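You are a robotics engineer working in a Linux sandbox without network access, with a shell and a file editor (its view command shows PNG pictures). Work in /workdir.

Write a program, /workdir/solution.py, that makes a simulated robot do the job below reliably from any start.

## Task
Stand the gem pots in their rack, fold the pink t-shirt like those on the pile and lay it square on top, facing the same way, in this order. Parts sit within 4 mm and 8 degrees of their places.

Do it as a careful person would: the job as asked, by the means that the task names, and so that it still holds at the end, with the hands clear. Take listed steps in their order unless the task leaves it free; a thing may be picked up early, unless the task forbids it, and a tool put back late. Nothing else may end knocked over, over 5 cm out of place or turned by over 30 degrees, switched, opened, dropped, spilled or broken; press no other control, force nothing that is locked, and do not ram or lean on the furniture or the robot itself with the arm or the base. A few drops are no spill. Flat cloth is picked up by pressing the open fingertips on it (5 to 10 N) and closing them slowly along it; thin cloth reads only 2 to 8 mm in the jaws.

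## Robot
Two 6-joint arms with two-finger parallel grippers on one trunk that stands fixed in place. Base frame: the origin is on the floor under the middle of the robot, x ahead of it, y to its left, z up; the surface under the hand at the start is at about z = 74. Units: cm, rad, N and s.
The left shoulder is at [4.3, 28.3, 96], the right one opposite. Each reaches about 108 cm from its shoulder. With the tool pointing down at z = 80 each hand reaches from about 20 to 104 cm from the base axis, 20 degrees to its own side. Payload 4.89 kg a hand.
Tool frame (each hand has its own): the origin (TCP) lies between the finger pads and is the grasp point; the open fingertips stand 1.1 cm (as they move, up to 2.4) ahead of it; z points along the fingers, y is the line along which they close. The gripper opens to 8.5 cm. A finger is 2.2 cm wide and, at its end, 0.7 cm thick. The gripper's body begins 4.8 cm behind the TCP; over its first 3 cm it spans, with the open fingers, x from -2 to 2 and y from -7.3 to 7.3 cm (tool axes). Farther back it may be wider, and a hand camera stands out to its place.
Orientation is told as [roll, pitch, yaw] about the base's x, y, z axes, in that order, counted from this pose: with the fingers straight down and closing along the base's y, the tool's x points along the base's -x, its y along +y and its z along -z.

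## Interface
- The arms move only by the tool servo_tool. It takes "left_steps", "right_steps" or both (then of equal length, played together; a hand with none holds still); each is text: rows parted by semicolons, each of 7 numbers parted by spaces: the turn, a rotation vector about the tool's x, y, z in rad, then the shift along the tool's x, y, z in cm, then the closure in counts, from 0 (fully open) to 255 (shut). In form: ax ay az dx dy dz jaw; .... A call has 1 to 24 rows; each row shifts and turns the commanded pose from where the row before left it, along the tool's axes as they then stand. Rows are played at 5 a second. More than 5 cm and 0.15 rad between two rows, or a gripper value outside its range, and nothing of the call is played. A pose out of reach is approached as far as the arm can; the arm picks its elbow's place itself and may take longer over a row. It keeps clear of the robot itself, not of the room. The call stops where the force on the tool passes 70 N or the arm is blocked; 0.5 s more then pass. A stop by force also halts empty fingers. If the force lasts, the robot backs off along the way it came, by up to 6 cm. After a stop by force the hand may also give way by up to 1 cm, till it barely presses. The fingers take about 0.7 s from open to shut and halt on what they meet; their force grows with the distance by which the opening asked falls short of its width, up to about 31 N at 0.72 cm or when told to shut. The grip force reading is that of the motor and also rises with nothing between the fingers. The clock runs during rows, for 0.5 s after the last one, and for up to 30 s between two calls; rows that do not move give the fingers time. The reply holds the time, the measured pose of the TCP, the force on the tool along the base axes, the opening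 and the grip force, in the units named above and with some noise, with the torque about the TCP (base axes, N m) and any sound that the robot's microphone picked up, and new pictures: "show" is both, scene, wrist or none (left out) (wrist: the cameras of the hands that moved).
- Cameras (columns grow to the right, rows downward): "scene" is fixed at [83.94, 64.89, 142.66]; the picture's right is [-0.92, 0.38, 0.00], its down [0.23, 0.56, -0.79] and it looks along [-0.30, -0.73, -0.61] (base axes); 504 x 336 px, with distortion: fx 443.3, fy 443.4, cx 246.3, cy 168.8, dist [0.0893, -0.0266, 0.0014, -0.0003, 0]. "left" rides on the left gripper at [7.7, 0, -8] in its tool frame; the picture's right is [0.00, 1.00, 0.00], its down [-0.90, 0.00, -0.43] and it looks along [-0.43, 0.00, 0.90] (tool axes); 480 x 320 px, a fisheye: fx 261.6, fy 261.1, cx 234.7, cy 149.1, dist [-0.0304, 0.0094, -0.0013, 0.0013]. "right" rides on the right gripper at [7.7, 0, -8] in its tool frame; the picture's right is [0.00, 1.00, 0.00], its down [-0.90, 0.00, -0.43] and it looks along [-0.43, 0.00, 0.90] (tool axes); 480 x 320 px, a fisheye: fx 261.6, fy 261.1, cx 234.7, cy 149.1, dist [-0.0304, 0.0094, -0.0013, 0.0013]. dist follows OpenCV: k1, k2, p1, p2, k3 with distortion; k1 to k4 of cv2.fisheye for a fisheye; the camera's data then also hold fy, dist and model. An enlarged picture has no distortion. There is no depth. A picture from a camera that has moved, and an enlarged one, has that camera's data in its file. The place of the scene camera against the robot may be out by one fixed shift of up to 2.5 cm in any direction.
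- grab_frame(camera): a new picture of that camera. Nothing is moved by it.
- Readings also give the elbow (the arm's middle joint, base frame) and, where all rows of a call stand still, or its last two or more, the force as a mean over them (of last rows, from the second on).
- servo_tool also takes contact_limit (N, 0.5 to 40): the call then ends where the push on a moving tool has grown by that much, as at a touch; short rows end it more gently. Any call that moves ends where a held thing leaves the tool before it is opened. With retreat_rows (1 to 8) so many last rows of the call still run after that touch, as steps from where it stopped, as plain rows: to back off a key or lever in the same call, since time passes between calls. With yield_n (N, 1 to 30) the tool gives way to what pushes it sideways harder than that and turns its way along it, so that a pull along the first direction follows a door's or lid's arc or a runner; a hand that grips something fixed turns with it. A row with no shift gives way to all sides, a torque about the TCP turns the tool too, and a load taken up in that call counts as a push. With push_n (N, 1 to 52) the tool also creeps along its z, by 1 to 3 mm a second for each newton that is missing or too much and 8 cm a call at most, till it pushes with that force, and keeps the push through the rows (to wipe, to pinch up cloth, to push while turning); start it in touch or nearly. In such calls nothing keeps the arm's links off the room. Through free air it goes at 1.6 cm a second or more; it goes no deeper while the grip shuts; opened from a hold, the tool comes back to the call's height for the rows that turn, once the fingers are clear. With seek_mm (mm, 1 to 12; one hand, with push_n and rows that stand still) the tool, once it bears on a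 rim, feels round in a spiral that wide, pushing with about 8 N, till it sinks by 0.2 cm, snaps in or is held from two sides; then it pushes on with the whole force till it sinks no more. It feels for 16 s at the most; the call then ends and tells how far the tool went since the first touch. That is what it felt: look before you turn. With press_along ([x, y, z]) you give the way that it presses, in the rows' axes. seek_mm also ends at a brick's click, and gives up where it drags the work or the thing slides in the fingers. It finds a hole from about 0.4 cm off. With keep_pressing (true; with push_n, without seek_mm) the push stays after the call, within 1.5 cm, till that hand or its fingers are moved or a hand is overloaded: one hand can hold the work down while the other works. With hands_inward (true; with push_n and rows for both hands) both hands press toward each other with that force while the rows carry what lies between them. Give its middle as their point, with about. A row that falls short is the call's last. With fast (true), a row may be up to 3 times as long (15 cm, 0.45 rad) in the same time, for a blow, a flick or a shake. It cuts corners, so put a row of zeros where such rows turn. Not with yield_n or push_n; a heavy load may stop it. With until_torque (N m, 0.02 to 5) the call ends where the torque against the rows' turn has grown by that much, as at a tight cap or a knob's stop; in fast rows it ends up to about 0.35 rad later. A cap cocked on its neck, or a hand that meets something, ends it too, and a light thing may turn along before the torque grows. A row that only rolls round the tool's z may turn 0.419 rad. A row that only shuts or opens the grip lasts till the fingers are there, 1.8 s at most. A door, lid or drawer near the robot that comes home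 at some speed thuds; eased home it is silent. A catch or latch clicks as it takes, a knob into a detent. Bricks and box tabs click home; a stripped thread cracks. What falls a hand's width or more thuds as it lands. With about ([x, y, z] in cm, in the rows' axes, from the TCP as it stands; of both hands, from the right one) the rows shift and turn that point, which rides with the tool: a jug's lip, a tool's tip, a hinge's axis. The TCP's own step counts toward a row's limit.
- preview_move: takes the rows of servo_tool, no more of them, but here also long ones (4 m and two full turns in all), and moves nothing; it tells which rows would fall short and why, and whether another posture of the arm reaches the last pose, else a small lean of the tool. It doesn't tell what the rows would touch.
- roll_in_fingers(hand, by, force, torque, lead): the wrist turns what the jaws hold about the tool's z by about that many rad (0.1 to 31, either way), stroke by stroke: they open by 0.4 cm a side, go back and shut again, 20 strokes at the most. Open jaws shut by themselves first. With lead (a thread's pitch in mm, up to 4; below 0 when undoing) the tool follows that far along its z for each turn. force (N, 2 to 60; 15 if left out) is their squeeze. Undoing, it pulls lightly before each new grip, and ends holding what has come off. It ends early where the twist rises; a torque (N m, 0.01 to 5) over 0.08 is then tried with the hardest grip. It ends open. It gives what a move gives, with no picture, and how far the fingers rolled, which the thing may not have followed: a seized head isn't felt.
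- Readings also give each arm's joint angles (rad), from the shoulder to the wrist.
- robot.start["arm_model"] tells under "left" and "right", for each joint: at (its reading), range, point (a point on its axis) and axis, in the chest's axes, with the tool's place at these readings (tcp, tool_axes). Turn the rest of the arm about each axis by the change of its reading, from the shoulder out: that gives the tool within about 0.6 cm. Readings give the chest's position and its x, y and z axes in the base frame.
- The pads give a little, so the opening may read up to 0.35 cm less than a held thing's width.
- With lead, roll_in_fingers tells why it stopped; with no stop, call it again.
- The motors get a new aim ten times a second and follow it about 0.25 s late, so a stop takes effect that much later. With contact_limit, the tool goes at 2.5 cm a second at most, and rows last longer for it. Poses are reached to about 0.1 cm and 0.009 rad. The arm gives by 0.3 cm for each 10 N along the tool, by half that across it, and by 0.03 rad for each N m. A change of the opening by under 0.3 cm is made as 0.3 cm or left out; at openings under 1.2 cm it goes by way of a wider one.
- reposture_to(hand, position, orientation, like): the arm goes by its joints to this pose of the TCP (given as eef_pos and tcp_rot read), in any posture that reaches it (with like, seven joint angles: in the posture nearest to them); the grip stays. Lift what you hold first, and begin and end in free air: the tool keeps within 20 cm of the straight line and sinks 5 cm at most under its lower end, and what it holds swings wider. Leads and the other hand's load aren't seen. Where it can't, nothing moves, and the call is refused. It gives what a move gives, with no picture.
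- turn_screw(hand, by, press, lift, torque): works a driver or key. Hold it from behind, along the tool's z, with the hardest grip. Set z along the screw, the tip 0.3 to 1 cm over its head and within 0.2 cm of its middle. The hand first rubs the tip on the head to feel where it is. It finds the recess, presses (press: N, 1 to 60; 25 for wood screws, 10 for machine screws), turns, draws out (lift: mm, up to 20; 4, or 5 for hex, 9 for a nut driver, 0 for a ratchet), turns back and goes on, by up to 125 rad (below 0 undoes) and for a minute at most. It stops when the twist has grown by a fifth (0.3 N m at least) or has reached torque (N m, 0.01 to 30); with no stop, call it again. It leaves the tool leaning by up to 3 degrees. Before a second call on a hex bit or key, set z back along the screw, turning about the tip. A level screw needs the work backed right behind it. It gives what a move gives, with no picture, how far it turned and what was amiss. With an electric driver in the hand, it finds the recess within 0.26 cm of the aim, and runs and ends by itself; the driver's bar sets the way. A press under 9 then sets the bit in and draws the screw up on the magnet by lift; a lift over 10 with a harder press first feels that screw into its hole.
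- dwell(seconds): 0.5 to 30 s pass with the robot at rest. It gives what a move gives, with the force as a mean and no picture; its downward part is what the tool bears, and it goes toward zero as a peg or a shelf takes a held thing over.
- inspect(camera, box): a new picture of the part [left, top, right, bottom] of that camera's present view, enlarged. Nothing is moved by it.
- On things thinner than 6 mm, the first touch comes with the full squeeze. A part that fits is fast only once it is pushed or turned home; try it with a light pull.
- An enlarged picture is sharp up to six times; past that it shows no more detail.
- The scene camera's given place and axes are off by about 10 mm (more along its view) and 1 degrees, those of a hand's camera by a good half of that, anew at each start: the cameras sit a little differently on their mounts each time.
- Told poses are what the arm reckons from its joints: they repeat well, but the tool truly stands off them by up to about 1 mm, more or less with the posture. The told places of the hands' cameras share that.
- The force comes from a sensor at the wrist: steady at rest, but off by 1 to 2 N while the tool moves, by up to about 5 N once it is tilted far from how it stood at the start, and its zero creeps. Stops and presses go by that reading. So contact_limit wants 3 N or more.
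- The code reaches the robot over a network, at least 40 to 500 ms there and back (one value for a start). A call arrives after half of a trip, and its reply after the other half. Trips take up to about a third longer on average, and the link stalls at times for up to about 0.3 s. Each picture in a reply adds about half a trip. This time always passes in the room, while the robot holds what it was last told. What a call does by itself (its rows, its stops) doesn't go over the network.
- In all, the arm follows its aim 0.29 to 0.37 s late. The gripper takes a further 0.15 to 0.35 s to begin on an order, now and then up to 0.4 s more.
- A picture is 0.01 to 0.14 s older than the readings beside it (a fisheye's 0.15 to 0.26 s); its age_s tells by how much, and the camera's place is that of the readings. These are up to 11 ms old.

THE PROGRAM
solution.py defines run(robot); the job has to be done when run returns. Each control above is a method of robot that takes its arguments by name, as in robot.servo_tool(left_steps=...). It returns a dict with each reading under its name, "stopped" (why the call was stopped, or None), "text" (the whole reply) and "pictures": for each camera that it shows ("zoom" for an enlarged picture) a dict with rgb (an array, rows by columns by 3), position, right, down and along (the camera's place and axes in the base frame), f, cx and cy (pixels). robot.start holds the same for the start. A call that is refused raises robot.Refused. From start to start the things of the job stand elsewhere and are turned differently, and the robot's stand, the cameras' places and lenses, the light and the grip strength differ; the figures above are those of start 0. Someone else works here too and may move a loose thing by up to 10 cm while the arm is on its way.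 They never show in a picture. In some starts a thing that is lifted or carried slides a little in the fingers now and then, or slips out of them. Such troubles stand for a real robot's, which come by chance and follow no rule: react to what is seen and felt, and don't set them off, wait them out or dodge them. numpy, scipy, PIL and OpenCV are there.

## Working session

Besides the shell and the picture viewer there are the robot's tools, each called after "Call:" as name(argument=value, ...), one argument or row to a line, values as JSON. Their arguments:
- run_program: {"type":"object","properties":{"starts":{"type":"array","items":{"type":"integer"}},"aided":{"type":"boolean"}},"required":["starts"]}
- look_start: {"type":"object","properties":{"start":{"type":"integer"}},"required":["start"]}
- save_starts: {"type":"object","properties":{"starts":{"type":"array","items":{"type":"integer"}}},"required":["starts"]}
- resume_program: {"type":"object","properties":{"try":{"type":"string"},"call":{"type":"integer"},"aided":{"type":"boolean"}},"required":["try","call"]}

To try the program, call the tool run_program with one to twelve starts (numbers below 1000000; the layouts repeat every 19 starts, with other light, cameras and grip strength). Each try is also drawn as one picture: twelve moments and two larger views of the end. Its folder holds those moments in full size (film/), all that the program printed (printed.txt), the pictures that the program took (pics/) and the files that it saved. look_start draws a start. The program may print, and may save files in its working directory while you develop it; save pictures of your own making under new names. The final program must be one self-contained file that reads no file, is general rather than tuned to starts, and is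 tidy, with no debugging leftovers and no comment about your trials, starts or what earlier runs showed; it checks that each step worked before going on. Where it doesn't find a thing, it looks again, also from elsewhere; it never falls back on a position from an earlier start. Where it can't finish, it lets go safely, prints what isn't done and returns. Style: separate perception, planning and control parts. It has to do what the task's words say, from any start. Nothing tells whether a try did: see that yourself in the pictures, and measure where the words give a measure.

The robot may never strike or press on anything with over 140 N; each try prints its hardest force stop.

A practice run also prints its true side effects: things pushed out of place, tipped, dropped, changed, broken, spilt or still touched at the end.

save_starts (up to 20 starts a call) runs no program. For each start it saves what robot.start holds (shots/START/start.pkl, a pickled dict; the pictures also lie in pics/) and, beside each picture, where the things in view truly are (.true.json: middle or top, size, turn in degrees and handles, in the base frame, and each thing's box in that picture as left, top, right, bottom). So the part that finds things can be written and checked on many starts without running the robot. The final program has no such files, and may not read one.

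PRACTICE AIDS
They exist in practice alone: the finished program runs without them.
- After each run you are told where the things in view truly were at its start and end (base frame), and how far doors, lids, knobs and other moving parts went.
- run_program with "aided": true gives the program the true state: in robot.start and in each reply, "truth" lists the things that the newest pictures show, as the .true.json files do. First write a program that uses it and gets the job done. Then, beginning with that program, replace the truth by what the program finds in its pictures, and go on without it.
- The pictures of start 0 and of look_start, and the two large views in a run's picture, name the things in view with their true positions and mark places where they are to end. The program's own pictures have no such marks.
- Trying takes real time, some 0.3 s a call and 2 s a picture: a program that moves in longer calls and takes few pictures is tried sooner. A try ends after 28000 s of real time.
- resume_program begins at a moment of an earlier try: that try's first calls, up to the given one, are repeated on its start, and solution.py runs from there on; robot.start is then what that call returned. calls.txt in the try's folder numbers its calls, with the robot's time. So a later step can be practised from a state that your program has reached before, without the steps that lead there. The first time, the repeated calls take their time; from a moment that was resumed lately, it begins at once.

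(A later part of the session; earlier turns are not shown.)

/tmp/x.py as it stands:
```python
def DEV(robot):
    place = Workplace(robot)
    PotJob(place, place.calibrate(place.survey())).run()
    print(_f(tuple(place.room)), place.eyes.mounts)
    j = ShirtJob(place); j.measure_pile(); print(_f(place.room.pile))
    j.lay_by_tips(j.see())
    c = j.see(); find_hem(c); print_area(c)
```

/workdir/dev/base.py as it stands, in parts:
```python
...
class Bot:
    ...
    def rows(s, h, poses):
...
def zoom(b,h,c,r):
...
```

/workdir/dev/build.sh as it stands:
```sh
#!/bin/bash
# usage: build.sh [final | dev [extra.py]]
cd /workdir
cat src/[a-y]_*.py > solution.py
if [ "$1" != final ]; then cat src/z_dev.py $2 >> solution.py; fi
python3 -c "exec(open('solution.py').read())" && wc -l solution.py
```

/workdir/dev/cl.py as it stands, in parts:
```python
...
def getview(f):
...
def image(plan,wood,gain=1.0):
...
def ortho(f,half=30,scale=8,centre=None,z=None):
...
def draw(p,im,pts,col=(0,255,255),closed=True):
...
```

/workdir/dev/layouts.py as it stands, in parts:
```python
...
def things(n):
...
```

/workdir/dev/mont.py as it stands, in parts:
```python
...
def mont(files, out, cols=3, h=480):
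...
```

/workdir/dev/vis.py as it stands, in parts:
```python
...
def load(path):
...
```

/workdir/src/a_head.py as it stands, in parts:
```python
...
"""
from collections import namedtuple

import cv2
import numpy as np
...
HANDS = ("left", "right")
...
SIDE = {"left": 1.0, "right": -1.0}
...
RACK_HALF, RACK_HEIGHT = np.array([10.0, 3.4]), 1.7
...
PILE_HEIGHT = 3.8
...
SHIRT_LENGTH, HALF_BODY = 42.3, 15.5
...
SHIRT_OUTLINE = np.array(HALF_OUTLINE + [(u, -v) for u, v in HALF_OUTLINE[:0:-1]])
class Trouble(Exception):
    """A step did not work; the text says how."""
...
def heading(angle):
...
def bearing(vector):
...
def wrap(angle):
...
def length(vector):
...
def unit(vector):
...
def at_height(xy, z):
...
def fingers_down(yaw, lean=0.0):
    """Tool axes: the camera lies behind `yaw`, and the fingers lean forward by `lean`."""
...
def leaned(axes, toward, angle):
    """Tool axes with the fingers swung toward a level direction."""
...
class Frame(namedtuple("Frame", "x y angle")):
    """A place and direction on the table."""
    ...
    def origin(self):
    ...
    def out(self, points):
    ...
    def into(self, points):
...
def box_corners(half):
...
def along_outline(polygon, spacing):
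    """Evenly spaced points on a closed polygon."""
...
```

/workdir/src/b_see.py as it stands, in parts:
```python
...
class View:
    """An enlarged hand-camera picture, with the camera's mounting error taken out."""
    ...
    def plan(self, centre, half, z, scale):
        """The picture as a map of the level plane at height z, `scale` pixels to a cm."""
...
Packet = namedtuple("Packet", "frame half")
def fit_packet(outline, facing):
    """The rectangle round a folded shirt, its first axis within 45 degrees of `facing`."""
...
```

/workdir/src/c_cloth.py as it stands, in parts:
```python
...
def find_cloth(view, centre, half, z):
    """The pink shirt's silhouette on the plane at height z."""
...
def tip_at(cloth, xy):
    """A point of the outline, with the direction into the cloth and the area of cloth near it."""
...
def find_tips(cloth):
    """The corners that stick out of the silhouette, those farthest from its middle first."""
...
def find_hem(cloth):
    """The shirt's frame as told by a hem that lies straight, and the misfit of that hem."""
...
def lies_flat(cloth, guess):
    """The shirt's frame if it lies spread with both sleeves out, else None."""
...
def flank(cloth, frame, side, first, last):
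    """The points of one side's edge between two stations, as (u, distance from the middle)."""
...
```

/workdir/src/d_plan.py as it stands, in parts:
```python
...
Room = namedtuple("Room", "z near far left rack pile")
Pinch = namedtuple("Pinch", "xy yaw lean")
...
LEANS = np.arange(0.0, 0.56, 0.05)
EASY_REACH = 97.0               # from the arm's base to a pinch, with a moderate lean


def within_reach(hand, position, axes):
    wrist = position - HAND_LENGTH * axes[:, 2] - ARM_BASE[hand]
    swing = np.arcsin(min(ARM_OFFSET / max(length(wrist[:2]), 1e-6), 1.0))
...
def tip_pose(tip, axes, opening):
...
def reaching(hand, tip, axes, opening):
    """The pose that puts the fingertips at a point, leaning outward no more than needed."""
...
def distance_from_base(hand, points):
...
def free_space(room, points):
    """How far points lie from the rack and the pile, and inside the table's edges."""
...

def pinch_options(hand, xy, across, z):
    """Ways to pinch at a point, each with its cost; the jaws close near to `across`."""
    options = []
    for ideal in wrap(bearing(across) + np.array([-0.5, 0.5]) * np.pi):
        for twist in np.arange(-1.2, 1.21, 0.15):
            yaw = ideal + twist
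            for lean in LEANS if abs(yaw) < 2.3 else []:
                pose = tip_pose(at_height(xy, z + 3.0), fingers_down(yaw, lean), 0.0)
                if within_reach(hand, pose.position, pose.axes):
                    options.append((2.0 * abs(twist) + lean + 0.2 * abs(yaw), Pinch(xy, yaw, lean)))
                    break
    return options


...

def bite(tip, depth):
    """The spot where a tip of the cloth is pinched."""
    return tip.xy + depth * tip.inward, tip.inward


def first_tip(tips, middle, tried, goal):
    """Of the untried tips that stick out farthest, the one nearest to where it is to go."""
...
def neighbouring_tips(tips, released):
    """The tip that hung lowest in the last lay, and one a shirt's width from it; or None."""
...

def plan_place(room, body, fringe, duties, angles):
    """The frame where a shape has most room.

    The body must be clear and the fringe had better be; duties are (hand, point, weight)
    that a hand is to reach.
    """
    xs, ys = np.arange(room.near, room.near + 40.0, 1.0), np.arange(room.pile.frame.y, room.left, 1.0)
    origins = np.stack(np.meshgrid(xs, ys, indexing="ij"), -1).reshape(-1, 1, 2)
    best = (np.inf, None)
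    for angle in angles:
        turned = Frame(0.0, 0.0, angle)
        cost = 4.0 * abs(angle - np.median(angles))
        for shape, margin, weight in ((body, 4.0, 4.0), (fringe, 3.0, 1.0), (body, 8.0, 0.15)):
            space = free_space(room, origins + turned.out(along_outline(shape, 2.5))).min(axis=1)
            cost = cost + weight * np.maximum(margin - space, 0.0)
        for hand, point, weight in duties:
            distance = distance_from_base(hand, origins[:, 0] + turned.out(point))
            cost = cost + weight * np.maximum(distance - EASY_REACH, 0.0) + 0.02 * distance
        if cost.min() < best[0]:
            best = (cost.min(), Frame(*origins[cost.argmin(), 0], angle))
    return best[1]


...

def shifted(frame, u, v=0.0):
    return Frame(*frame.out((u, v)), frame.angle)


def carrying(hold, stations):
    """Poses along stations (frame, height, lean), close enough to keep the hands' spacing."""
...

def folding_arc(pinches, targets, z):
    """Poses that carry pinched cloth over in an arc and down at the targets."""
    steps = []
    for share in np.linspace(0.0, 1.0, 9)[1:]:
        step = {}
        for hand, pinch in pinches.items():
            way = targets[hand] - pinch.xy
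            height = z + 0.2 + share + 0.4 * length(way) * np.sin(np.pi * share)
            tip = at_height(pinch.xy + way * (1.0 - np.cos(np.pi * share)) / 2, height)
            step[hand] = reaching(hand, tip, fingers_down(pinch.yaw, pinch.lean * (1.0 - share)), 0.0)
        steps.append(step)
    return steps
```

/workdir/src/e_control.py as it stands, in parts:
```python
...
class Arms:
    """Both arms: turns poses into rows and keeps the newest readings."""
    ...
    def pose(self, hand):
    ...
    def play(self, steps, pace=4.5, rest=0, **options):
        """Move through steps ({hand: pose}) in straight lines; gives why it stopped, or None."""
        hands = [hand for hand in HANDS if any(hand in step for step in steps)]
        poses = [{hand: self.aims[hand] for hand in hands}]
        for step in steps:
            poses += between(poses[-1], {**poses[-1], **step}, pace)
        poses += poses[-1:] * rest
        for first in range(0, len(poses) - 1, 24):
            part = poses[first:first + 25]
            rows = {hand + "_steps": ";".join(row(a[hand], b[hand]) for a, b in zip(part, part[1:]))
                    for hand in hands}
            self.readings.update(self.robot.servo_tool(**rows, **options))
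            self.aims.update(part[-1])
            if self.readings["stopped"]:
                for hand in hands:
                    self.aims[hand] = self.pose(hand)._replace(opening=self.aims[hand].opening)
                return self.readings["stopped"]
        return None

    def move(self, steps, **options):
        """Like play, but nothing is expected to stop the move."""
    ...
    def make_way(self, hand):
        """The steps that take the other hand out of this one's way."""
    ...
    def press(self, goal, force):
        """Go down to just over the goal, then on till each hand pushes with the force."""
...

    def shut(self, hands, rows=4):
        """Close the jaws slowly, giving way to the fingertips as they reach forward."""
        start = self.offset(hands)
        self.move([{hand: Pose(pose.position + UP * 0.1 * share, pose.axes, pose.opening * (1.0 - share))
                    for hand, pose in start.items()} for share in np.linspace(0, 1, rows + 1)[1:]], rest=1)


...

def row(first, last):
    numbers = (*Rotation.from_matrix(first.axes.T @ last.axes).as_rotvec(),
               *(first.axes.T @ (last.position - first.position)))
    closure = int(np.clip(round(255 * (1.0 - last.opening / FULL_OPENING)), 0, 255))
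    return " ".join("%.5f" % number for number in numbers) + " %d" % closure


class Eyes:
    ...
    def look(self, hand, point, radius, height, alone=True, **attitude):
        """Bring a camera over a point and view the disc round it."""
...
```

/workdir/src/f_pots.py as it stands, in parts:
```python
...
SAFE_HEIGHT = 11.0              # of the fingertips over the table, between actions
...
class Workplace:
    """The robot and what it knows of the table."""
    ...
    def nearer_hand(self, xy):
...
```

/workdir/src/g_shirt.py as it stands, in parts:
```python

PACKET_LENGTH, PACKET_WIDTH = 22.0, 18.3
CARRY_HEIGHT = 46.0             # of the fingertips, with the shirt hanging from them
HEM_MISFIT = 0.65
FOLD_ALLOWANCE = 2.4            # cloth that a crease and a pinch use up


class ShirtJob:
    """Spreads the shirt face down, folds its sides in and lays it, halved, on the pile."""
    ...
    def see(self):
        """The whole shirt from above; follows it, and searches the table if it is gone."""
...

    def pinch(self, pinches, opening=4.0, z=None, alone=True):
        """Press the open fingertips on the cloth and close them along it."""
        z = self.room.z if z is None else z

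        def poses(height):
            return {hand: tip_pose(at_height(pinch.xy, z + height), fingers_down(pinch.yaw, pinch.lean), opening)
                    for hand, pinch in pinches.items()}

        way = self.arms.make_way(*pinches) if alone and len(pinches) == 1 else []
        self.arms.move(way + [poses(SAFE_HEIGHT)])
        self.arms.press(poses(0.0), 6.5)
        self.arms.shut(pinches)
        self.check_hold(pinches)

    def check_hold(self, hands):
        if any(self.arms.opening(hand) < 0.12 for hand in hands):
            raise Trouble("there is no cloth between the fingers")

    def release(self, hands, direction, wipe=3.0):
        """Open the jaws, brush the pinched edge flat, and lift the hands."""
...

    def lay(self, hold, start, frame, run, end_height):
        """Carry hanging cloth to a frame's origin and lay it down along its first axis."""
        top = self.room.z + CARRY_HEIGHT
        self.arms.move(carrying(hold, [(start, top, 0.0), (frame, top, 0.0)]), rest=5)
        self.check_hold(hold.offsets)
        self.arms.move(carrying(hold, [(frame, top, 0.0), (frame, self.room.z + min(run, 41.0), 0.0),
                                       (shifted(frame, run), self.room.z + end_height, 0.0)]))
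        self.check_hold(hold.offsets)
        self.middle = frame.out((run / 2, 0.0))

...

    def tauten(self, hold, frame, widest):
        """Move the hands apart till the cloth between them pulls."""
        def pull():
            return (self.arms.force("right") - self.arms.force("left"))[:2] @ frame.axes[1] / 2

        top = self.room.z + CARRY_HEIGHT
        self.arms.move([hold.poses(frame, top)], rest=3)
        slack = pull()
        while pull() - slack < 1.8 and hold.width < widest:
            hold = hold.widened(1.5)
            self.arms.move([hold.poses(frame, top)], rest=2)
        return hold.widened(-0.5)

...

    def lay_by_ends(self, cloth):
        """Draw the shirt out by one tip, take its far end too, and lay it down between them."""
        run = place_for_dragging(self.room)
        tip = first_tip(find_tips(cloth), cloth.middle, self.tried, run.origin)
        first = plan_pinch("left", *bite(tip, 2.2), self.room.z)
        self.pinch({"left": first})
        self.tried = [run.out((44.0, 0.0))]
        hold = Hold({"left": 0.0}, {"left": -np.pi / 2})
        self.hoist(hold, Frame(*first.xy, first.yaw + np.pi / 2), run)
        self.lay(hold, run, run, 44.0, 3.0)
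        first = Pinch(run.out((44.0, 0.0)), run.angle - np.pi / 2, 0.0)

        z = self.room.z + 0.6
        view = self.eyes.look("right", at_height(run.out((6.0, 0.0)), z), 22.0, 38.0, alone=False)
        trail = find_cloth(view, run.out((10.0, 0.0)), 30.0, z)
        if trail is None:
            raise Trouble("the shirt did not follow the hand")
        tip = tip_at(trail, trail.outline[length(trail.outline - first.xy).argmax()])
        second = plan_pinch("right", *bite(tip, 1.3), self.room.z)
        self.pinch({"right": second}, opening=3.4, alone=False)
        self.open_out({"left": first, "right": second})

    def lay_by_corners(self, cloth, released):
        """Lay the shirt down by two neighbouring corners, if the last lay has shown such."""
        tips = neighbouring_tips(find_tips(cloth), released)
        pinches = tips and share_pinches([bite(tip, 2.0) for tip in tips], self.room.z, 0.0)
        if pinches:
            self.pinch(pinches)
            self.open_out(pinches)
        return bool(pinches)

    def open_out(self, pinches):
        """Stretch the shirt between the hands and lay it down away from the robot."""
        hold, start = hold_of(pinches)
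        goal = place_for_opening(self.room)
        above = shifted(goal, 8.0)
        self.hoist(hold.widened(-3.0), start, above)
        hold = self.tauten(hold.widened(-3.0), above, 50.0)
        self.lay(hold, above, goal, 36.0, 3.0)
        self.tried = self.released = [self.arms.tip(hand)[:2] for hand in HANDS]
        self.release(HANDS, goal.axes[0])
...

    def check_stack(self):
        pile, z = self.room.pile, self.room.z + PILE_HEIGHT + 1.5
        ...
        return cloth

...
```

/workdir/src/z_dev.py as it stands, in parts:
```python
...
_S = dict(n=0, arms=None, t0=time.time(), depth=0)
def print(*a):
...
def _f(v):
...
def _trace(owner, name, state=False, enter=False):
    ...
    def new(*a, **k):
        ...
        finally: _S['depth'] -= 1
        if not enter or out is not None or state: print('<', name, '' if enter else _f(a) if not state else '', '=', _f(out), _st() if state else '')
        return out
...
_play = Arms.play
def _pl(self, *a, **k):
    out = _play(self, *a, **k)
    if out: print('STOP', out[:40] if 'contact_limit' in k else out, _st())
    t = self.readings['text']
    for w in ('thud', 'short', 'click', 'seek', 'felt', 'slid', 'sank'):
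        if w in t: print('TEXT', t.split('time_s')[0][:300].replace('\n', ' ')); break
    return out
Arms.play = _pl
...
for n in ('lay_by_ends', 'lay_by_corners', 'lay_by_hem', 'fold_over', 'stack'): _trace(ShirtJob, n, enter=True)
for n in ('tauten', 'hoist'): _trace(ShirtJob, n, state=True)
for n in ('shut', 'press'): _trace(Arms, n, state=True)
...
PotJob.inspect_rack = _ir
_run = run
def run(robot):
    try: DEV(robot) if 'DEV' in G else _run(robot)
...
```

```bash
cd /workdir; python3 - <<'EOF'
exec(open('/workdir/dev/cl.py').read())
import json
from vis import load
ims=[]
for r,(px,py,pa) in (('017_start2',(51.6,-20.3,7)),('017_start5',(54.5,-26.7,-4))):
    f=f'/workdir/runs/{r}/c07.pkl'
    v,c,h,z=getview(f); pile=Frame(px,py,np.radians(pa)); print(c, v.position)
    for zz in (79.3,80.5):
        cl=find_cloth(v,c,h,zz); pk=fit_packet(cl.outline,pile.angle); loc=pile.into(cl.outline)
        print(r,zz,pile.into(pk.frame.origin),np.degrees(pk.frame.angle-pile.angle).round(1),2*pk.half,loc.min(0),loc.max(0))
    p,im=ortho(f,16,14,c,80.); draw(p,im,pile.out(box_corners((10.7,8.85)))); ims.append(im)
    P=[load(g) for g in sorted(glob.glob(f'/workdir/runs/{r}/pics/*zoom.png'))][-8]
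    p=View(P,np.zeros(6),v.wood).plan(c,16,77.8,14); im=image(p,v.wood); draw(p,im,pile.out(box_corners((10.7,8.85)))); ims.append(im)
    p,im=ortho(f'/workdir/runs/{r}/c06.pkl',24.9,9); ims.append(im)
mont(ims,'/workdir/view/m.png',3,448)
EOF
grep -A4 "> stack" runs/017_start[25]/log.txt | cut -c20-200; grep -n "" runs/017_start2/calls.txt | awk '$2>250' | sed -E 's/^[0-9]+://; s/ s servo_tool//' | tr '\n' ';'
```

```text
[ 51.54 -20.28] [ 51.   -20.66 120.38]
017_start2 79.3 [ 0.53 -0.27] 5.9 [23.62 19.2 ] [-11.68 -10.64] [12.82  9.21]
017_start2 80.5 [ 0.48 -0.28] 5.8 [22.9  18.68] [-11.33 -10.32] [12.33  8.87]
[ 54.31 -26.66] [ 54.9  -26.97 120.44]
017_start5 79.3 [ 0.84 -0.13] 1.5 [23.19 17.63] [-10.91  -8.92] [12.69  8.73]
017_start5 80.5 [ 0.8  -0.15] 1.3 [22.45 17.  ] [-10.6   -8.72] [12.31  8.41]
.txt:  328   929 > stack ( Cloth(a=769 whole=True) (45.43 19.30 0.03))
.txt-  340   956  < press  = None [50.38, 26.57, 76.52] F[-1.0, -1.0, 4.5] o4.51 | [50.76, 12.59, 76.49] F[0.3, -0.4, 6.3] o4.56
.txt-  348  1006  < shut  = None [50.48, 26.61, 76.76] F[1.4, -0.7, 9.1] o0.65 | [50.79, 12.58, 76.77] F[1.3, 1.9, 8.1] o0.48
.txt-  380  1157 END

.txt:  361   942 > stack ( Cloth(a=758 whole=True) (48.35 16.71 0.04))
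.txt-  375   975  < press  = None [52.94, 24.33, 76.55] F[-0.8, 1.0, 5.8] o4.49 | [53.56, 10.28, 76.62] F[-0.9, -1.3, 4.7] o4.52
.txt-  383  1035  < shut  = None [52.96, 24.3, 76.79] F[0.3, 1.2, 10.1] o0.44 | [53.61, 10.35, 76.87] F[0.2, -0.9, 7.9] o0.65
.txt-  415  1194 END
117 251.2;118 253.1;119 254.7;120 256.2;121 262.0;122 264.1;123 264.4 s inspect;124 268.2;125 269.9;126 271.5;127 273.0;128 274.6;129 276.1;130 277.7;131 281.5;132 284.0;133 285.8;134 287.3;135 288.9;136 294.6;137 296.0;138 296.2 s inspect;139 302.4;140 304.1;141 305.7;142 307.2;143 308.8;144 310.3;145 314.5;146 317.0;147 318.8;148 320.3;149 321.9;150 327.6;151 327.9 s inspect;152 332.4;153 334.1;154 335.7;155 337.2;156 338.8;157 340.3;158 348.1;159 352.0;160 357.0;161 361.8;162 363.5;163 365.1;164 366.6;165 372.4;166 374.3;167 374.6 s inspect;168 377.3;169 380.0;
```

View /workdir/view/m.png

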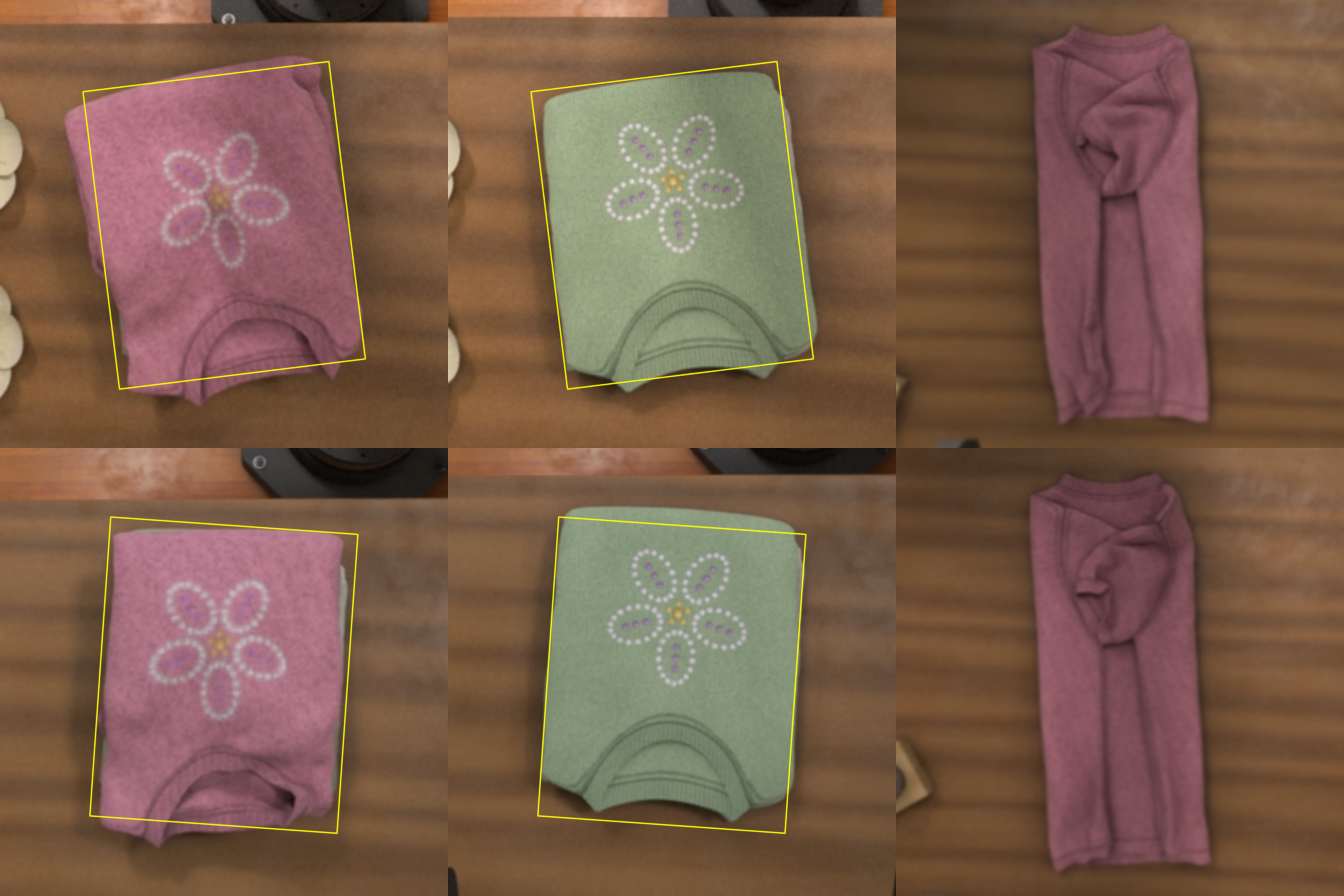

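```bash
cd /workdir; grep -h "place_for_folding\|lies_flat.*= (" runs/017_start{1,2,5}/log.txt | head -8 | cut -c12-150; python3 - <<'EOF'
p='src/d_plan.py'; s=open(p).read()
i=s.index("def pinch_options("); j=s.index("def bite(")
s=s[:i]+'''def pinch_poses(pinches, z, opening):
    return {hand: tip_pose(at_height(pinch.xy, z), fingers_down(pinch.yaw, pinch.lean), opening)
            for hand, pinch in pinches.items()}


def pinch_options(hand, xy, across, z):
    """A few distinct ways to pinch at a point, each with its cost; the jaws close near to `across`."""
    options = []
    for ideal, least_lean in product(wrap(bearing(across) + np.array([-0.5, 0.5]) * np.pi), (0.0, 0.35)):
        ways = sorted((2.0 * abs(twist) + lean + 0.2 * abs(ideal + twist), ideal + twist, lean)
                      for twist, lean in product(np.arange(-1.35, 1.36, 0.15), LEANS[LEANS > least_lean - 0.01]))
        for cost, yaw, lean in ways:
            if abs(yaw) < 2.5 and within_reach(hand, *tip_pose(at_height(xy, z + 3.0), fingers_down(yaw, lean), 0.0)[:2]):
                options.append((cost, Pinch(xy, yaw, lean)))
                break
    return options


def ways_to_pinch(sharings, z):
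    """All ways to pinch, the best first. A sharing gives each hand a spot: point, closing direction."""
    ways = []
    for sharing in sharings:
        for options in product(*(pinch_options(hand, *spot, z) for hand, spot in sharing.items())):
            costs, pinches = zip(*options)
            cost, way = sum(costs), dict(zip(sharing, pinches))
            if len(way) == 2:
                # The hands had better not cross, nor have their cameras between them.
                span = way["left"].xy - way["right"].xy
                crowded = sum(min(-SIDE[hand] * heading(way[hand].yaw) @ unit(span), 0.0) for hand in HANDS)
                cost += -unit(span)[1] - 15.0 * crowded / length(span)
            ways.append((cost, way))
    return [way for _, way in sorted(ways, key=lambda way: way[0])]


def either_way(spots):
    return [dict(zip(HANDS, spots)), dict(zip(HANDS, spots[::-1]))]


'''+s[j:]
i=s.index("def plan_place("); j=s.index("def shifted(")
s=s[:i]+'''def plan_place(room, shapes, duties, angles):
    """The frame where shapes (outline, margin, weight) have room and duties (hand, point, weight) are in reach."""
    xs, ys = np.arange(room.near, room.near + 40.0, 1.0), np.arange(room.pile.frame.y, room.left, 1.0)
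    origins = np.stack(np.meshgrid(xs, ys, indexing="ij"), -1).reshape(-1, 1, 2)
    best = (np.inf, None)
    for angle in angles:
        turned = Frame(0.0, 0.0, angle)
        cost = 4.0 * abs(angle - np.median(angles))
        for outline, margin, weight in shapes:
            points = along_outline(outline, 2.5)
            points = np.vstack([points, (points + points.mean(axis=0))[::2] / 2])
            space = free_space(room, origins + turned.out(points)).min(axis=1)
            cost = cost + weight * np.maximum(margin - space, 0.0)
        for hand, point, weight in duties:
            distance = distance_from_base(hand, origins[:, 0] + turned.out(point))
            cost = cost + weight * np.maximum(distance - EASY_REACH, 0.0) + 0.02 * distance
        if cost.min() < best[0]:
            best = (cost.min(), Frame(*origins[cost.argmin(), 0], angle))
    return best[1]


def rectangle(first, last, half_width):
    return np.array([(first, half_width), (last, half_width), (last, -half_width), (first, -half_width)])


def place_for_dragging(room):
    """Where the left hand draws the shirt out, the trailing end at the origin."""
    run = rectangle(0.0, 46.0, 11.0)
    return plan_place(room, [(run, 4.0, 20.0), (run, 8.0, 0.15)], [("right", (0.0, 0.0), 3.0)],
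                      np.pi / 2 + np.arange(-3, 4) * 0.1)


def place_for_opening(room):
    """Where both hands lay the shirt out by two tips, the trailing edge at the origin."""
    body, sleeves = rectangle(0.0, 40.0, HALF_BODY), rectangle(20.0, 40.0, 22.0)
    return plan_place(room, [(body, 4.0, 20.0), (sleeves, 2.0, 20.0), (body, 8.0, 0.15)],
                      [(hand, (36.0, 20.0 * SIDE[hand]), 1.0) for hand in HANDS], np.arange(-4, 5) * 0.1)


def place_for_folding(room):
    """Where the flat shirt is folded, the collar at the origin."""
    body = rectangle(0.0, SHIRT_LENGTH + 2.0, HALF_BODY)
    duties = [("right", (SHIRT_LENGTH, -13.0), 3.0), ("left", (SHIRT_LENGTH, -14.0), 3.0),
              ("right", (12.0, 21.0), 0.7)]
    return plan_place(room, [(body, 3.5, 20.0), (SHIRT_OUTLINE, 4.0, 20.0), (body, 8.0, 0.15)], duties,
                      np.arange(-4, 5) * 0.05)


def place_for_turning(room):
    """Where the shirt is laid crosswise, so that the hands can change corners."""
    body = rectangle(0.0, SHIRT_LENGTH + 2.0, HALF_BODY)
    duties = [("right", (SHIRT_LENGTH, 14.0), 3.0), ("right", (0.0, -14.0), 1.0)]
    return plan_place(room, [(body, 1.5, 20.0), (body, 4.0, 1.0)], duties, -1.5 + np.arange(-2, 3) * 0.1)


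class Hold(namedtuple("Hold", "offsets yaws leans")):
    """Hands that carry cloth together: each one's offset across, yaw and lean in a moving frame."""

    def poses(self, frame, z, lean=0.0):
        """`lean` swings the fingers toward the frame's first axis."""
        return {hand: reaching(hand, at_height(frame.out((0.0, offset)), z),
                               leaned(fingers_down(frame.angle + self.yaws[hand], self.leans[hand]),
                                      frame.axes[0], lean), 0.0)
                for hand, offset in self.offsets.items()}

    def widened(self, by):
        return self._replace(offsets={hand: offset + SIDE[hand] * by / 2 for hand, offset in self.offsets.items()})

    @property
    def width(self):
        return self.offsets["left"] - self.offsets["right"]


def hold_of(pinches):
    """The hold that two pinches make, and its frame; the left hand is on its left."""
    span = pinches["left"].xy - pinches["right"].xy
    frame = Frame(*(pinches["right"].xy + span / 2), wrap(bearing(span) - np.pi / 2))
    return Hold({hand: SIDE[hand] * length(span) / 2 for hand in HANDS},
                {hand: pinches[hand].yaw - frame.angle for hand in HANDS},
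                {hand: pinches[hand].lean if length(span) < 20.0 else 0.0 for hand in HANDS}), frame


'''+s[j:]
i=s.index("def folding_arc(")
s=s[:i]+'''def lifting(start, above, z):
    """The stations that lift cloth off the table till it hangs at another frame."""
    return [(start, z, 0.0), (start, z + 8.0, 0.0), (above, z + CARRY_HEIGHT, 0.0)]


def laying(goal, run, z, end_height):
    """The stations that lay hanging cloth down from a frame's origin along its first axis."""
    return [(goal, z + CARRY_HEIGHT, 0.0), (goal, z + min(run, 41.0), 0.0), (shifted(goal, run), z + end_height, 0.0)]


def folding_arc(pinches, frame, side, crease, z):
    """Poses that carry pinched cloth in an arc over a crease that runs along a frame."""
    steps, inward = [], -side * frame.axes[1]
    for share in np.linspace(0.0, 1.0, 9)[1:]:
        step = {}
        for hand, pinch in pinches.items():
            way = max(2 * (side * frame.into(pinch.xy)[1] - crease) - FOLD_ALLOWANCE, 2.0)
            height = z + 0.2 + FOLD_END * share + 0.4 * way * np.sin(np.pi * share)
            tip = at_height(pinch.xy + inward * way * (1.0 - np.cos(np.pi * share)) / 2, height)
            axes = leaned(fingers_down(pinch.yaw, pinch.lean), -inward, FOLD_LEAN * share)
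            step[hand] = reaching(hand, tip, axes, 0.0)
        steps.append(step)
    return steps


def onto_pile(start, pile, z):
    """The stations that lift a strip by its shoulders and lay it, halved, on the pile."""
    top, end = z + PILE_HEIGHT + 0.4, pile.half[0]
    over = shifted(pile.frame, end - 7.4)
    lift = [(start, z, 0.0), (shifted(start, 2.0), z + 6.0, 0.0), (shifted(start, 18.0), z + 34.0, 0.0),
            (shifted(start, 22.0), top + 44.0, 0.0), (over, top + 44.0, 0.0)]
    lay = [lift[-1], (over, top + 37.0, 0.0), (shifted(pile.frame, -end - 4.0), top + 17.5, 0.0),
           (shifted(pile.frame, -end + 4.0), top + 13.5, -0.3), (shifted(pile.frame, end - 8.5), top + 7.5, -0.6),
           (shifted(pile.frame, end - 5.3), top + 2.5, -0.7)]
    return lift, lay
'''
s=s.replace('''EASY_REACH = 97.0               # from the arm's base to a pinch, with a moderate lean
''','''EASY_REACH = 97.0               # from the arm's base to a pinch, with a moderate lean
CARRY_HEIGHT = 46.0             # of the fingertips, with the shirt hanging from them
FOLD_ALLOWANCE = 2.0            # cloth that a crease and a pinch use up
FOLD_END, FOLD_LEAN, FOLD_BITE, FOLD_OPENING, FOLD_WIPE = 1.0, 0.0, 1.5, 3.5, 3.0
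''')
open(p,'w').write(s)

p='src/a_head.py'; s=open(p).read()
s=s.replace("from collections import namedtuple\n","from collections import namedtuple\nfrom itertools import product\n")
open(p,'w').write(s)

p='src/e_control.py'; s=open(p).read()
s=s.replace('''            rows = {hand + "_steps": ";".join(row(a[hand], b[hand]) for a, b in zip(part, part[1:]))
                    for hand in hands}
            self.readings.update(self.robot.servo_tool(**rows, **options))
            self.aims.update(part[-1])
            if self.readings["stopped"]:
                for hand in hands:
                    self.aims[hand] = self.pose(hand)._replace(opening=self.aims[hand].opening)
                return self.readings["stopped"]
        return None
''','''            reply = self.robot.servo_tool(**rows(part), **options)
            self.readings.update(reply)
            self.aims.update(part[-1])
            for hand in hands:
                if reply["stopped"] or hand + " hand out of reach" in reply["text"]:
                    self.aims[hand] = self.pose(hand)._replace(opening=self.aims[hand].opening)
            if reply["stopped"]:
                return reply["stopped"]
        return None

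    def can(self, steps):
        """Whether the arms could go through the steps, as far as the robot foresees."""
        hands = [hand for hand in HANDS if any(hand in step for step in steps)]
        poses = [{hand: self.aims[hand] for hand in hands}]
        for step in steps:
            poses.append({**poses[-1], **step})
        chosen = {0, 1, 2, *np.linspace(3, len(steps), 21).round().astype(int)}
        try:
            reply = self.robot.preview_move(**rows([pose for k, pose in enumerate(poses) if k in chosen]))
        except self.robot.Refused:
            return False
        return "fall short" not in reply["text"]
''')
s=s.replace('''def row(first, last):''','''def rows(poses):
    """The robot's rows that lead through a list of {hand: pose}."""
    return {hand + "_steps": ";".join(row(first[hand], last[hand]) for first, last in zip(poses, poses[1:]))
            for hand in poses[0]}


def row(first, last):''')
s=s.replace("def shut(self, hands, rows=4):","def shut(self, hands):").replace("np.linspace(0, 1, rows + 1)[1:]], rest=1)","(0.25, 0.5, 0.75, 1.0)], rest=1)")
open(p,'w').write(s)

p='src/g_shirt.py'; s=open(p).read()
s=s.replace('''PACKET_LENGTH, PACKET_WIDTH = 22.0, 18.3
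CARRY_HEIGHT = 46.0             # of the fingertips, with the shirt hanging from them
HEM_MISFIT = 0.65
FOLD_ALLOWANCE = 2.4            # cloth that a crease and a pinch use up
''','HEM_MISFIT = 0.65\n')
i=s.index("    def pinch(self"); j=s.index("    def check_hold")
s=s[:i]+'''    def choose(self, sharings, sequel):
        """The best way to pinch from which the arms can also make the moves that follow, or None."""
        z = self.room.z
        for pinches in ways_to_pinch(sharings, z):
            if self.arms.can([pinch_poses(pinches, z + height, 4.0) for height in (SAFE_HEIGHT, 0.0)]
                             + sequel(pinches)):
                return pinches
        return None

    def pinch(self, pinches, opening=4.0):
        """Press the open fingertips on the cloth and close them along it."""
        if pinches is None:
            raise Trouble("a part of the shirt is out of reach")
        self.arms.move([pinch_poses(pinches, self.room.z + SAFE_HEIGHT, opening)])
        self.arms.press(pinch_poses(pinches, self.room.z, opening), 6.5)
        self.arms.shut(pinches)
        self.check_hold(pinches)

    def carry(self, hold, stations, rest=1):
        self.arms.move(carrying(hold, stations), rest=rest)
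        self.check_hold(hold.offsets)

'''+s[j:]
i=s.index("    def lay(self"); j=s.index("    def tauten")
s=s[:i]+s[j:]
i=s.index("    def lay_by_ends"); j=s.index("    def check_stack")
s=s[:i]+'''    def lay_by_ends(self, cloth):
        """Draw the shirt out by one tip, take its far end too, and lay it down between them."""
        z, run = self.room.z, place_for_dragging(self.room)
        hold = Hold({"left": 0.0}, {"left": -np.pi / 2}, {"left": 0.0})

        def dragging(pinches):
            start = Frame(*pinches["left"].xy, pinches["left"].yaw + np.pi / 2)
            return lifting(start, run, z), laying(run, 44.0, z, 3.0)

        tip = first_tip(find_tips(cloth), cloth.middle, self.tried, run.origin)
        self.tried = [tip.xy]
        self.arms.move(self.arms.make_way("left"))
        pinches = self.choose([{"left": bite(tip, 2.2)}], lambda way: carrying(hold, sum(dragging(way), [])))
        self.pinch(pinches)
        for stations in dragging(pinches):
            self.carry(hold, stations, rest=5)
        first = {"left": Pinch(run.out((44.0, 0.0)), run.angle - np.pi / 2, 0.0)}
        self.middle = run.out((22.0, 0.0))

        view = self.eyes.look("right", at_height(run.out((6.0, 0.0)), z + 0.6), 22.0, 38.0, alone=False)
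        trail = find_cloth(view, run.out((10.0, 0.0)), 30.0, z + 0.6)
        if trail is None:
            raise Trouble("the shirt did not follow the hand")
        tip = tip_at(trail, trail.outline[length(trail.outline - first["left"].xy).argmax()])
        goal = place_for_opening(self.room)
        second = self.choose([{"right": bite(tip, 1.3)}], lambda way: self.spreading({**first, **way}, goal, 36.0))
        self.pinch(second, opening=3.4)
        self.lay({**first, **second}, goal, 36.0, 3.0, 50.0)

    def lay_by_corners(self, cloth, released):
        """Lay the shirt down by two neighbouring corners, if the last lay has shown such."""
        tips, goal = neighbouring_tips(find_tips(cloth), released), place_for_opening(self.room)
        pinches = tips and self.choose(either_way([bite(tip, 1.6) for tip in tips]),
                                       lambda way: self.spreading(way, goal, 36.0))
        if pinches:
            self.pinch(pinches)
            self.lay(pinches, goal, 36.0, 3.0, 50.0)
        return bool(pinches)

    def lay_by_hem(self, cloth, frame, face_up):
        """Lift the shirt by the corners of its hem, if the hands can, and lay it down again."""
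        spots = []
        # It lands face down if the left hand has the side that is on the left when it lies so.
        for side in (-1.0, 1.0) if face_up else (1.0, -1.0):
            aim = frame.out((SHIRT_LENGTH + 2.0, side * (HALF_BODY + 2.0)))
            corner = cloth.outline[length(cloth.outline - aim).argmin()]
            spots.append((corner - frame.axes.T @ (1.2, side * 1.8), frame.axes[0]))
        for sharing, place in zip(either_way(spots), (place_for_folding, place_for_turning)):
            goal = shifted(place(self.room), -1.0)
            pinches = self.choose([sharing], lambda way: self.spreading(way, goal, SHIRT_LENGTH))
            if pinches:
                self.pinch(pinches)
                self.lay(pinches, goal, SHIRT_LENGTH, 1.0, 2 * HALF_BODY)
                return True
        return False

    def spreading(self, pinches, goal, run):
        """The poses of a lay, to try it out beforehand."""
        hold, start = hold_of(pinches)
        return carrying(hold, lifting(start, shifted(goal, 10.0), self.room.z) + laying(goal, run, self.room.z, 1.0))

    def lay(self, pinches, goal, run, end_height, widest):
        """Lift the shirt, stretch it between the hands and lay it down along a frame."""
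        hold, start = hold_of(pinches)
        z, above, hold = self.room.z, shifted(goal, 10.0), hold.widened(-2.0)
        self.carry(hold, lifting(start, above, z))
        hold = self.tauten(hold, above, widest)
        stations = laying(goal, run, z, end_height)
        self.carry(hold, [(above, z + CARRY_HEIGHT, 0.0), stations[0]], rest=5)
        self.middle = goal.out((run / 2, 0.0))
        self.carry(hold, stations)
        self.tried = self.released = [self.arms.tip(hand)[:2] for hand in HANDS]
        self.release(HANDS, goal.axes[0])

    # Folding.

    def fold_sides(self, cloth, frame):
        """Fold both sides in over the back, till nothing stands out past the creases."""
        width = 2 * self.room.pile.half[1] + 0.4
        crease = width / 2
        for side in (-1.0, 1.0):
            for attempt in range(5):
                spots = self.standing_out(cloth, frame, side, crease)
                if not spots:
                    break
                if attempt == 4:
                    raise Trouble("a side of the shirt will not stay folded")
                self.fold_over(frame, side, crease, spots)
                cloth = self.see()
            made = np.median(flank(cloth, frame, side, 6.0, 38.0)[:, 1])
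            crease = np.clip(width - made, crease - 0.7, crease + 0.7)
        return cloth, frame

    @staticmethod
    def standing_out(cloth, frame, side, crease):
        """Where to take the sleeve and the hem of a side, as far as they are not folded in."""
        edge = flank(cloth, frame, side, 3.0, SHIRT_LENGTH + 2.0)
        out = edge[edge[:, 1] > crease + 1.8]
        stations = []
        if np.any(out[:, 0] < 21.0):
            sleeve = out[out[:, 0] < 21.0]
            stations.append(min(sleeve[sleeve[:, 1].argmax(), 0] + 2.5, sleeve[-1, 0]))
        if np.any(out[:, 0] > 27.0):
            stations.append(out[-1, 0] - 1.8)
        if len(out) and not stations:
            stations.append(out[:, 0].mean())
        return [np.array([u, np.interp(u, *edge.T) - FOLD_BITE]) for u in stations]

    def fold_over(self, frame, side, crease, spots):
        """Carry spots of one side to their mirror images: together if both hands reach."""
        def arc(way):
            return folding_arc(way, frame, side, crease, self.room.z)

        inward = -side * frame.axes[1]
        spots = [(frame.out(spot * (1.0, side)), inward) for spot in spots]
        pinches = self.choose(either_way(spots), arc) if len(spots) == 2 else None
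        if pinches is None:
            hand = self.place.nearer_hand(spots[0][0])
            self.arms.move(self.arms.make_way(hand))
            pinches = self.choose([{hand: spots[0]}], arc)
        self.pinch(pinches, opening=FOLD_OPENING)
        self.arms.move(arc(pinches))
        self.release(pinches, inward, FOLD_WIPE)

    # Stacking.

    def stack(self, cloth, frame):
        """Lift the strip by its shoulders, lay its lower half on the pile and the upper on that."""
        def stacking(way):
            hold, start = hold_of(way)
            return hold, onto_pile(start, self.room.pile, self.room.z)

        left, right = (np.median(flank(cloth, frame, side, 4.0, 12.0)[:, 1]) for side in (1.0, -1.0))
        collar = np.percentile(frame.into(cloth.outline)[:, 0], 1.0)
        frame = shifted(frame, collar, (left - right) / 2)
        half = (left + right) / 2 - 2.0
        sharing = {hand: (frame.out((4.0, SIDE[hand] * half)), frame.axes[0]) for hand in HANDS}
        pinches = self.choose([sharing], lambda way: carrying(stacking(way)[0], sum(stacking(way)[1], [])))
        self.pinch(pinches, opening=4.5)
        hold, (lift, lay) = stacking(pinches)
        self.carry(hold, lift, rest=10)
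        self.middle = self.room.pile.frame.origin
        self.carry(hold, lay)
        self.release(HANDS, self.room.pile.frame.axes[0])
        self.check_stack()

'''+s[j:]
open(p,'w').write(s)

p='src/z_dev.py'; s=open(p).read()
s=s.replace("for n in ('tauten', 'hoist'):","for n in ('tauten',):")
s=s.replace("    out = _play(self, *a, **k)\n","    if time.time() - _S['t0'] > LIMIT: raise TimeoutError('dev limit')\n    self.readings['text'] = ''\n    out = _play(self, *a, **k)\n")
s=s.replace("print('TEXT', t.split('time_s')[0][:300].replace('\\n', ' '))","print('TEXT', [l[:200] for l in t.split('\\n') if w in l])")
s=s.replace("_run = run\n","""LIMIT = 2000
_can = Arms.can
def _c(self, steps):
    out = _can(self, steps)
    if not out: print('cannot', _f(steps[1]))
    return out
Arms.can = _c
_trace(ShirtJob, 'choose')
_mp = ShirtJob.measure_pile
def _m(self):
    _mp(self); r = self.room
    print('STATE', repr(dict(room=[r.z, r.near, r.far, r.left, list(r.rack), list(r.pile.frame), list(r.pile.half)], mounts={h: list(self.eyes.mounts[h].round(4)) for h in HANDS}, woods={h: list(self.eyes.woods[h].round(3)) for h in HANDS})).replace('np.float64', '').replace('np.float32', ''))
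ShirtJob.measure_pile = _m
def restore(robot, st):
    robot.start['pictures'] = {h: robot.grab_frame(camera=h)['pictures'][h] for h in HANDS}
    place = Workplace(robot); z, near, far, left, rack, pile, half = st['room']
    place.room = Room(z, near, far, left, Frame(*rack), Packet(Frame(*pile), np.array(half)))
    place.eyes.mounts = {h: np.array(v) for h, v in st['mounts'].items()}; place.eyes.woods = {h: np.array(v) for h, v in st['woods'].items()}
    return ShirtJob(place)
_run = run
""")
s=s.replace("else _f(a) if not state else ''","else _f(a) if not state and name != 'choose' else ''")
open(p,'w').write(s)
EOF
cat > /tmp/t10.py <<'EOF'
exec(open('/workdir/dev/cl.py').read())
from layouts import things
import time
ims=[]
for n in range(19):
    T=things(n); get=lambda s:[t for t in T if s in t['name']]
    r=get('rack')[0]; g=get('green')[0]; ring=[t['centre'][:2] for t in get('petal')]
    dy={5:0}.get(n) if not ring else max(p[1] for p in ring)+51.7; dx=5 if not ring else ((ring[0][0]-0.8)%15+5)%15-15 if 0 else None
    dx={0:0,1:0,2:5,3:10,4:-5,5:10,6:-5,7:5,8:10,9:5,10:0,11:5,12:10,13:-5,14:10,15:-5,16:0,17:10,18:5}[n]
    room=Room(74,29.5+dx,99+dx,53.5+dy,Frame(*r['centre'][:2],np.radians(r['yaw'])),Packet(Frame(*g['centre'][:2],np.radians(g['yaw']+90)),np.array([10.7,8.85])))
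    t=time.time(); f=place_for_folding(room); o=place_for_opening(room); d=place_for_dragging(room); tu=place_for_turning(room)
    im=np.full((240,360,3),255,np.uint8); px=lambda p:np.round((np.asarray(p)[:,::-1]-(-50,22))*2.8).astype(np.int32)
    for pts,c in ((np.array([(room.near,-60),(room.near,room.left),(room.far,room.left),(room.far,-60)]),(0,0,0)),(room.rack.out(box_corners(RACK_HALF)),(0,100,200)),(room.pile.frame.out(box_corners(room.pile.half)),(0,160,0)),(o.out(rectangle(20,40,22)),(200,200,200)),(d.out(rectangle(0,46,11)),(250,200,100)),(tu.out(SHIRT_OUTLINE),(150,220,220)),(f.out(SHIRT_OUTLINE),(200,0,200))):
        cv2.polylines(im,[px(pts)],True,c,1,cv2.LINE_AA)
    cv2.putText(im,'%d rH%.0f rS%.0f a%.2f'%(n,distance_from_base('right',f.out((42,-13))),distance_from_base('right',f.out((13,21))),f.angle),(3,14),0,.5,(0,0,0),1,cv2.LINE_AA); ims.append(im)
print(time.time()-t)
mont(ims,'/workdir/view/m.png',5,220)
EOF
python3 /tmp/t10.py
```

```text
  < place_for_folding () = (38.25 13.93 0.00) 
 < lies_flat (Cloth(a=1464 whole=True) (41.32 14.01 -0.03)) = (39.86 13.79 -0.02) 
  < place_for_folding () = (38.25 13.93 0.00) 
  < place_for_folding () = (38.25 13.93 0.00) 
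  < place_for_folding () = (38.25 13.93 0.00) 
  < place_for_folding () = (38.25 13.93 0.00) 
  < place_for_folding () = (38.25 13.93 0.00) 
  < place_for_folding () = (38.25 13.93 0.00) 
4.828309774398804
```

View /workdir/view/m.png

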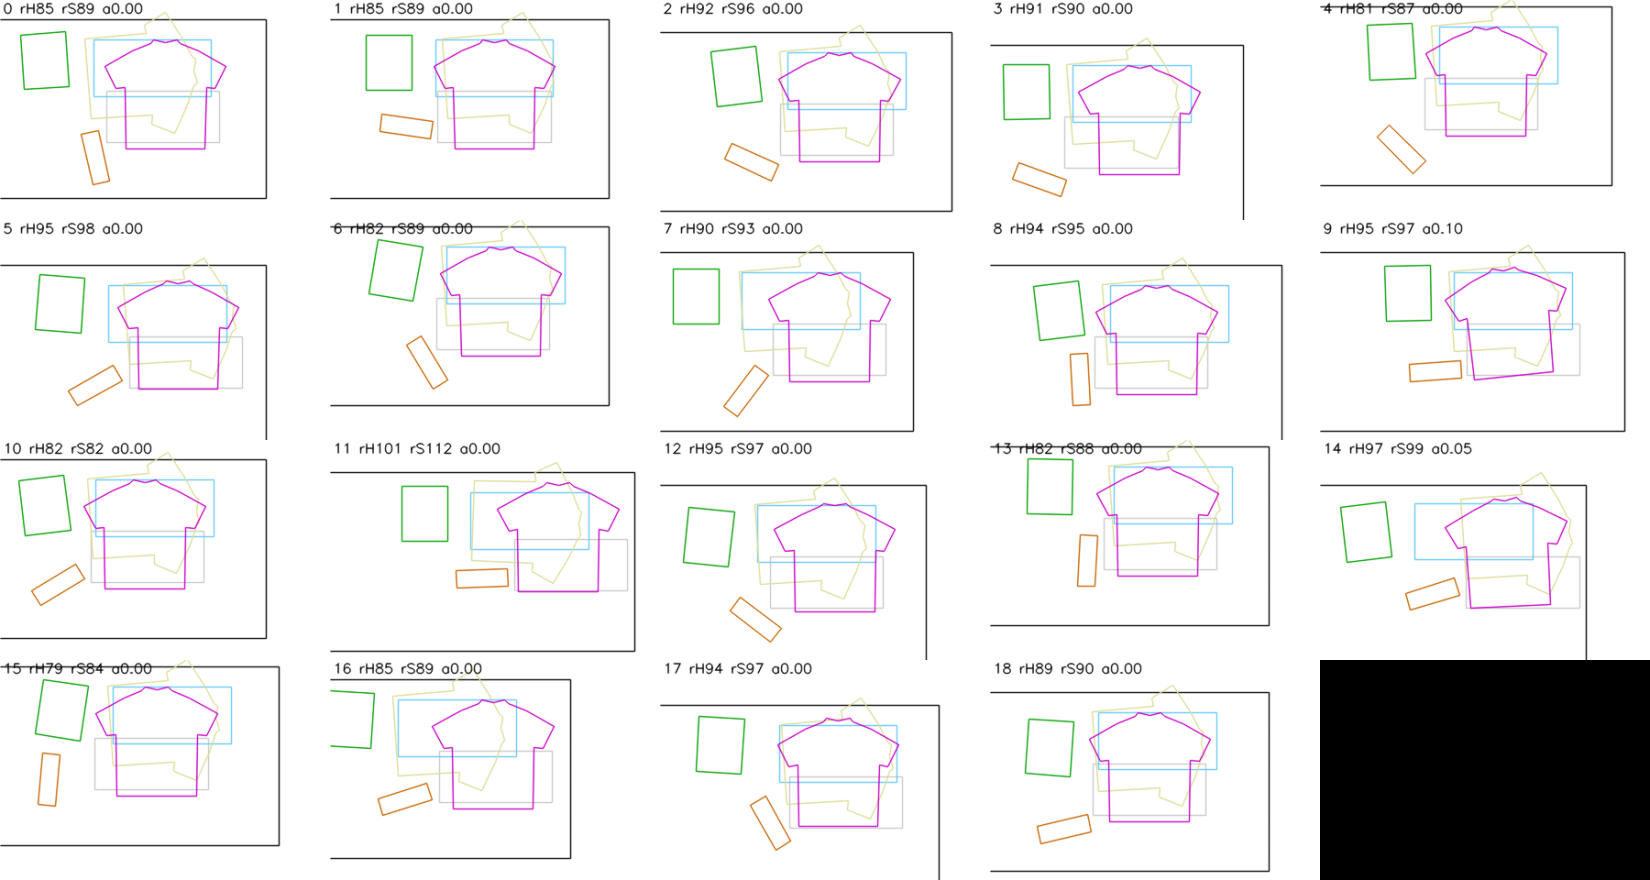

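```bash
cd /workdir; sed -i 's/goal = shifted(place(self.room), -1.0)/goal = shifted(place(self.room), -2.0)/' src/g_shirt.py
sed -i 's/height = z + 0.2 + FOLD_END \* share/height = z + 0.2 + FOLD_END * way * share/; s/^FOLD_END, FOLD_LEAN, FOLD_BITE, FOLD_OPENING, FOLD_WIPE = .*/FOLD_END, FOLD_LEAN, FOLD_BITE, FOLD_OPENING, FOLD_WIPE = 0.15, 0.0, 1.0, 2.6, 3.0/' src/d_plan.py
python3 - <<'EOF'
exec(open('/workdir/dev/cl.py').read())
def mount(f):
    v,*_=getview(f); return [float(round(x,4)) for x in (*((v.position-v.told_position)@v.told_axes),*Rotation.from_matrix(v.told_axes.T@v.axes).as_rotvec())],[float(round(x,3)) for x in v.wood]
l=mount('/workdir/runs/017_start2/c04.pkl'); r=mount('/workdir/runs/017_start2/c07.pkl')
open('/tmp/st2.py','w').write('ST = %r\n'%dict(room=[74.,34.3,104.2,63.7,[84.9,-14.4,1.134],[51.54,-20.28,0.14],[10.7,8.85]],mounts=dict(left=l[0],right=r[0]),woods=dict(left=l[1],right=r[1])))
EOF
cat > /tmp/fold.py <<'EOF'
def closeup(job, xy):
    z = job.room.z + 1.0
    v = job.eyes.look('left', at_height(xy, z), 24.0, 34.0); find_cloth(v, xy, 24.0, z)
def DEV(robot):
    job = restore(robot, ST); job.middle = np.array([67., 19.])
    cloth = job.see(); frame = lies_flat(cloth, find_hem(cloth)[0])
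    cloth, frame = job.fold_sides(cloth, frame)
    print('flanks', [flank(cloth, frame, s, 4., 42.)[::6, 1] for s in (-1., 1.)])
    closeup(job, frame.out((20, 0)))
EOF
cat /tmp/st2.py /tmp/fold.py > /tmp/x.py; dev/build.sh dev /tmp/x.py
```

```text
1635 solution.py
```

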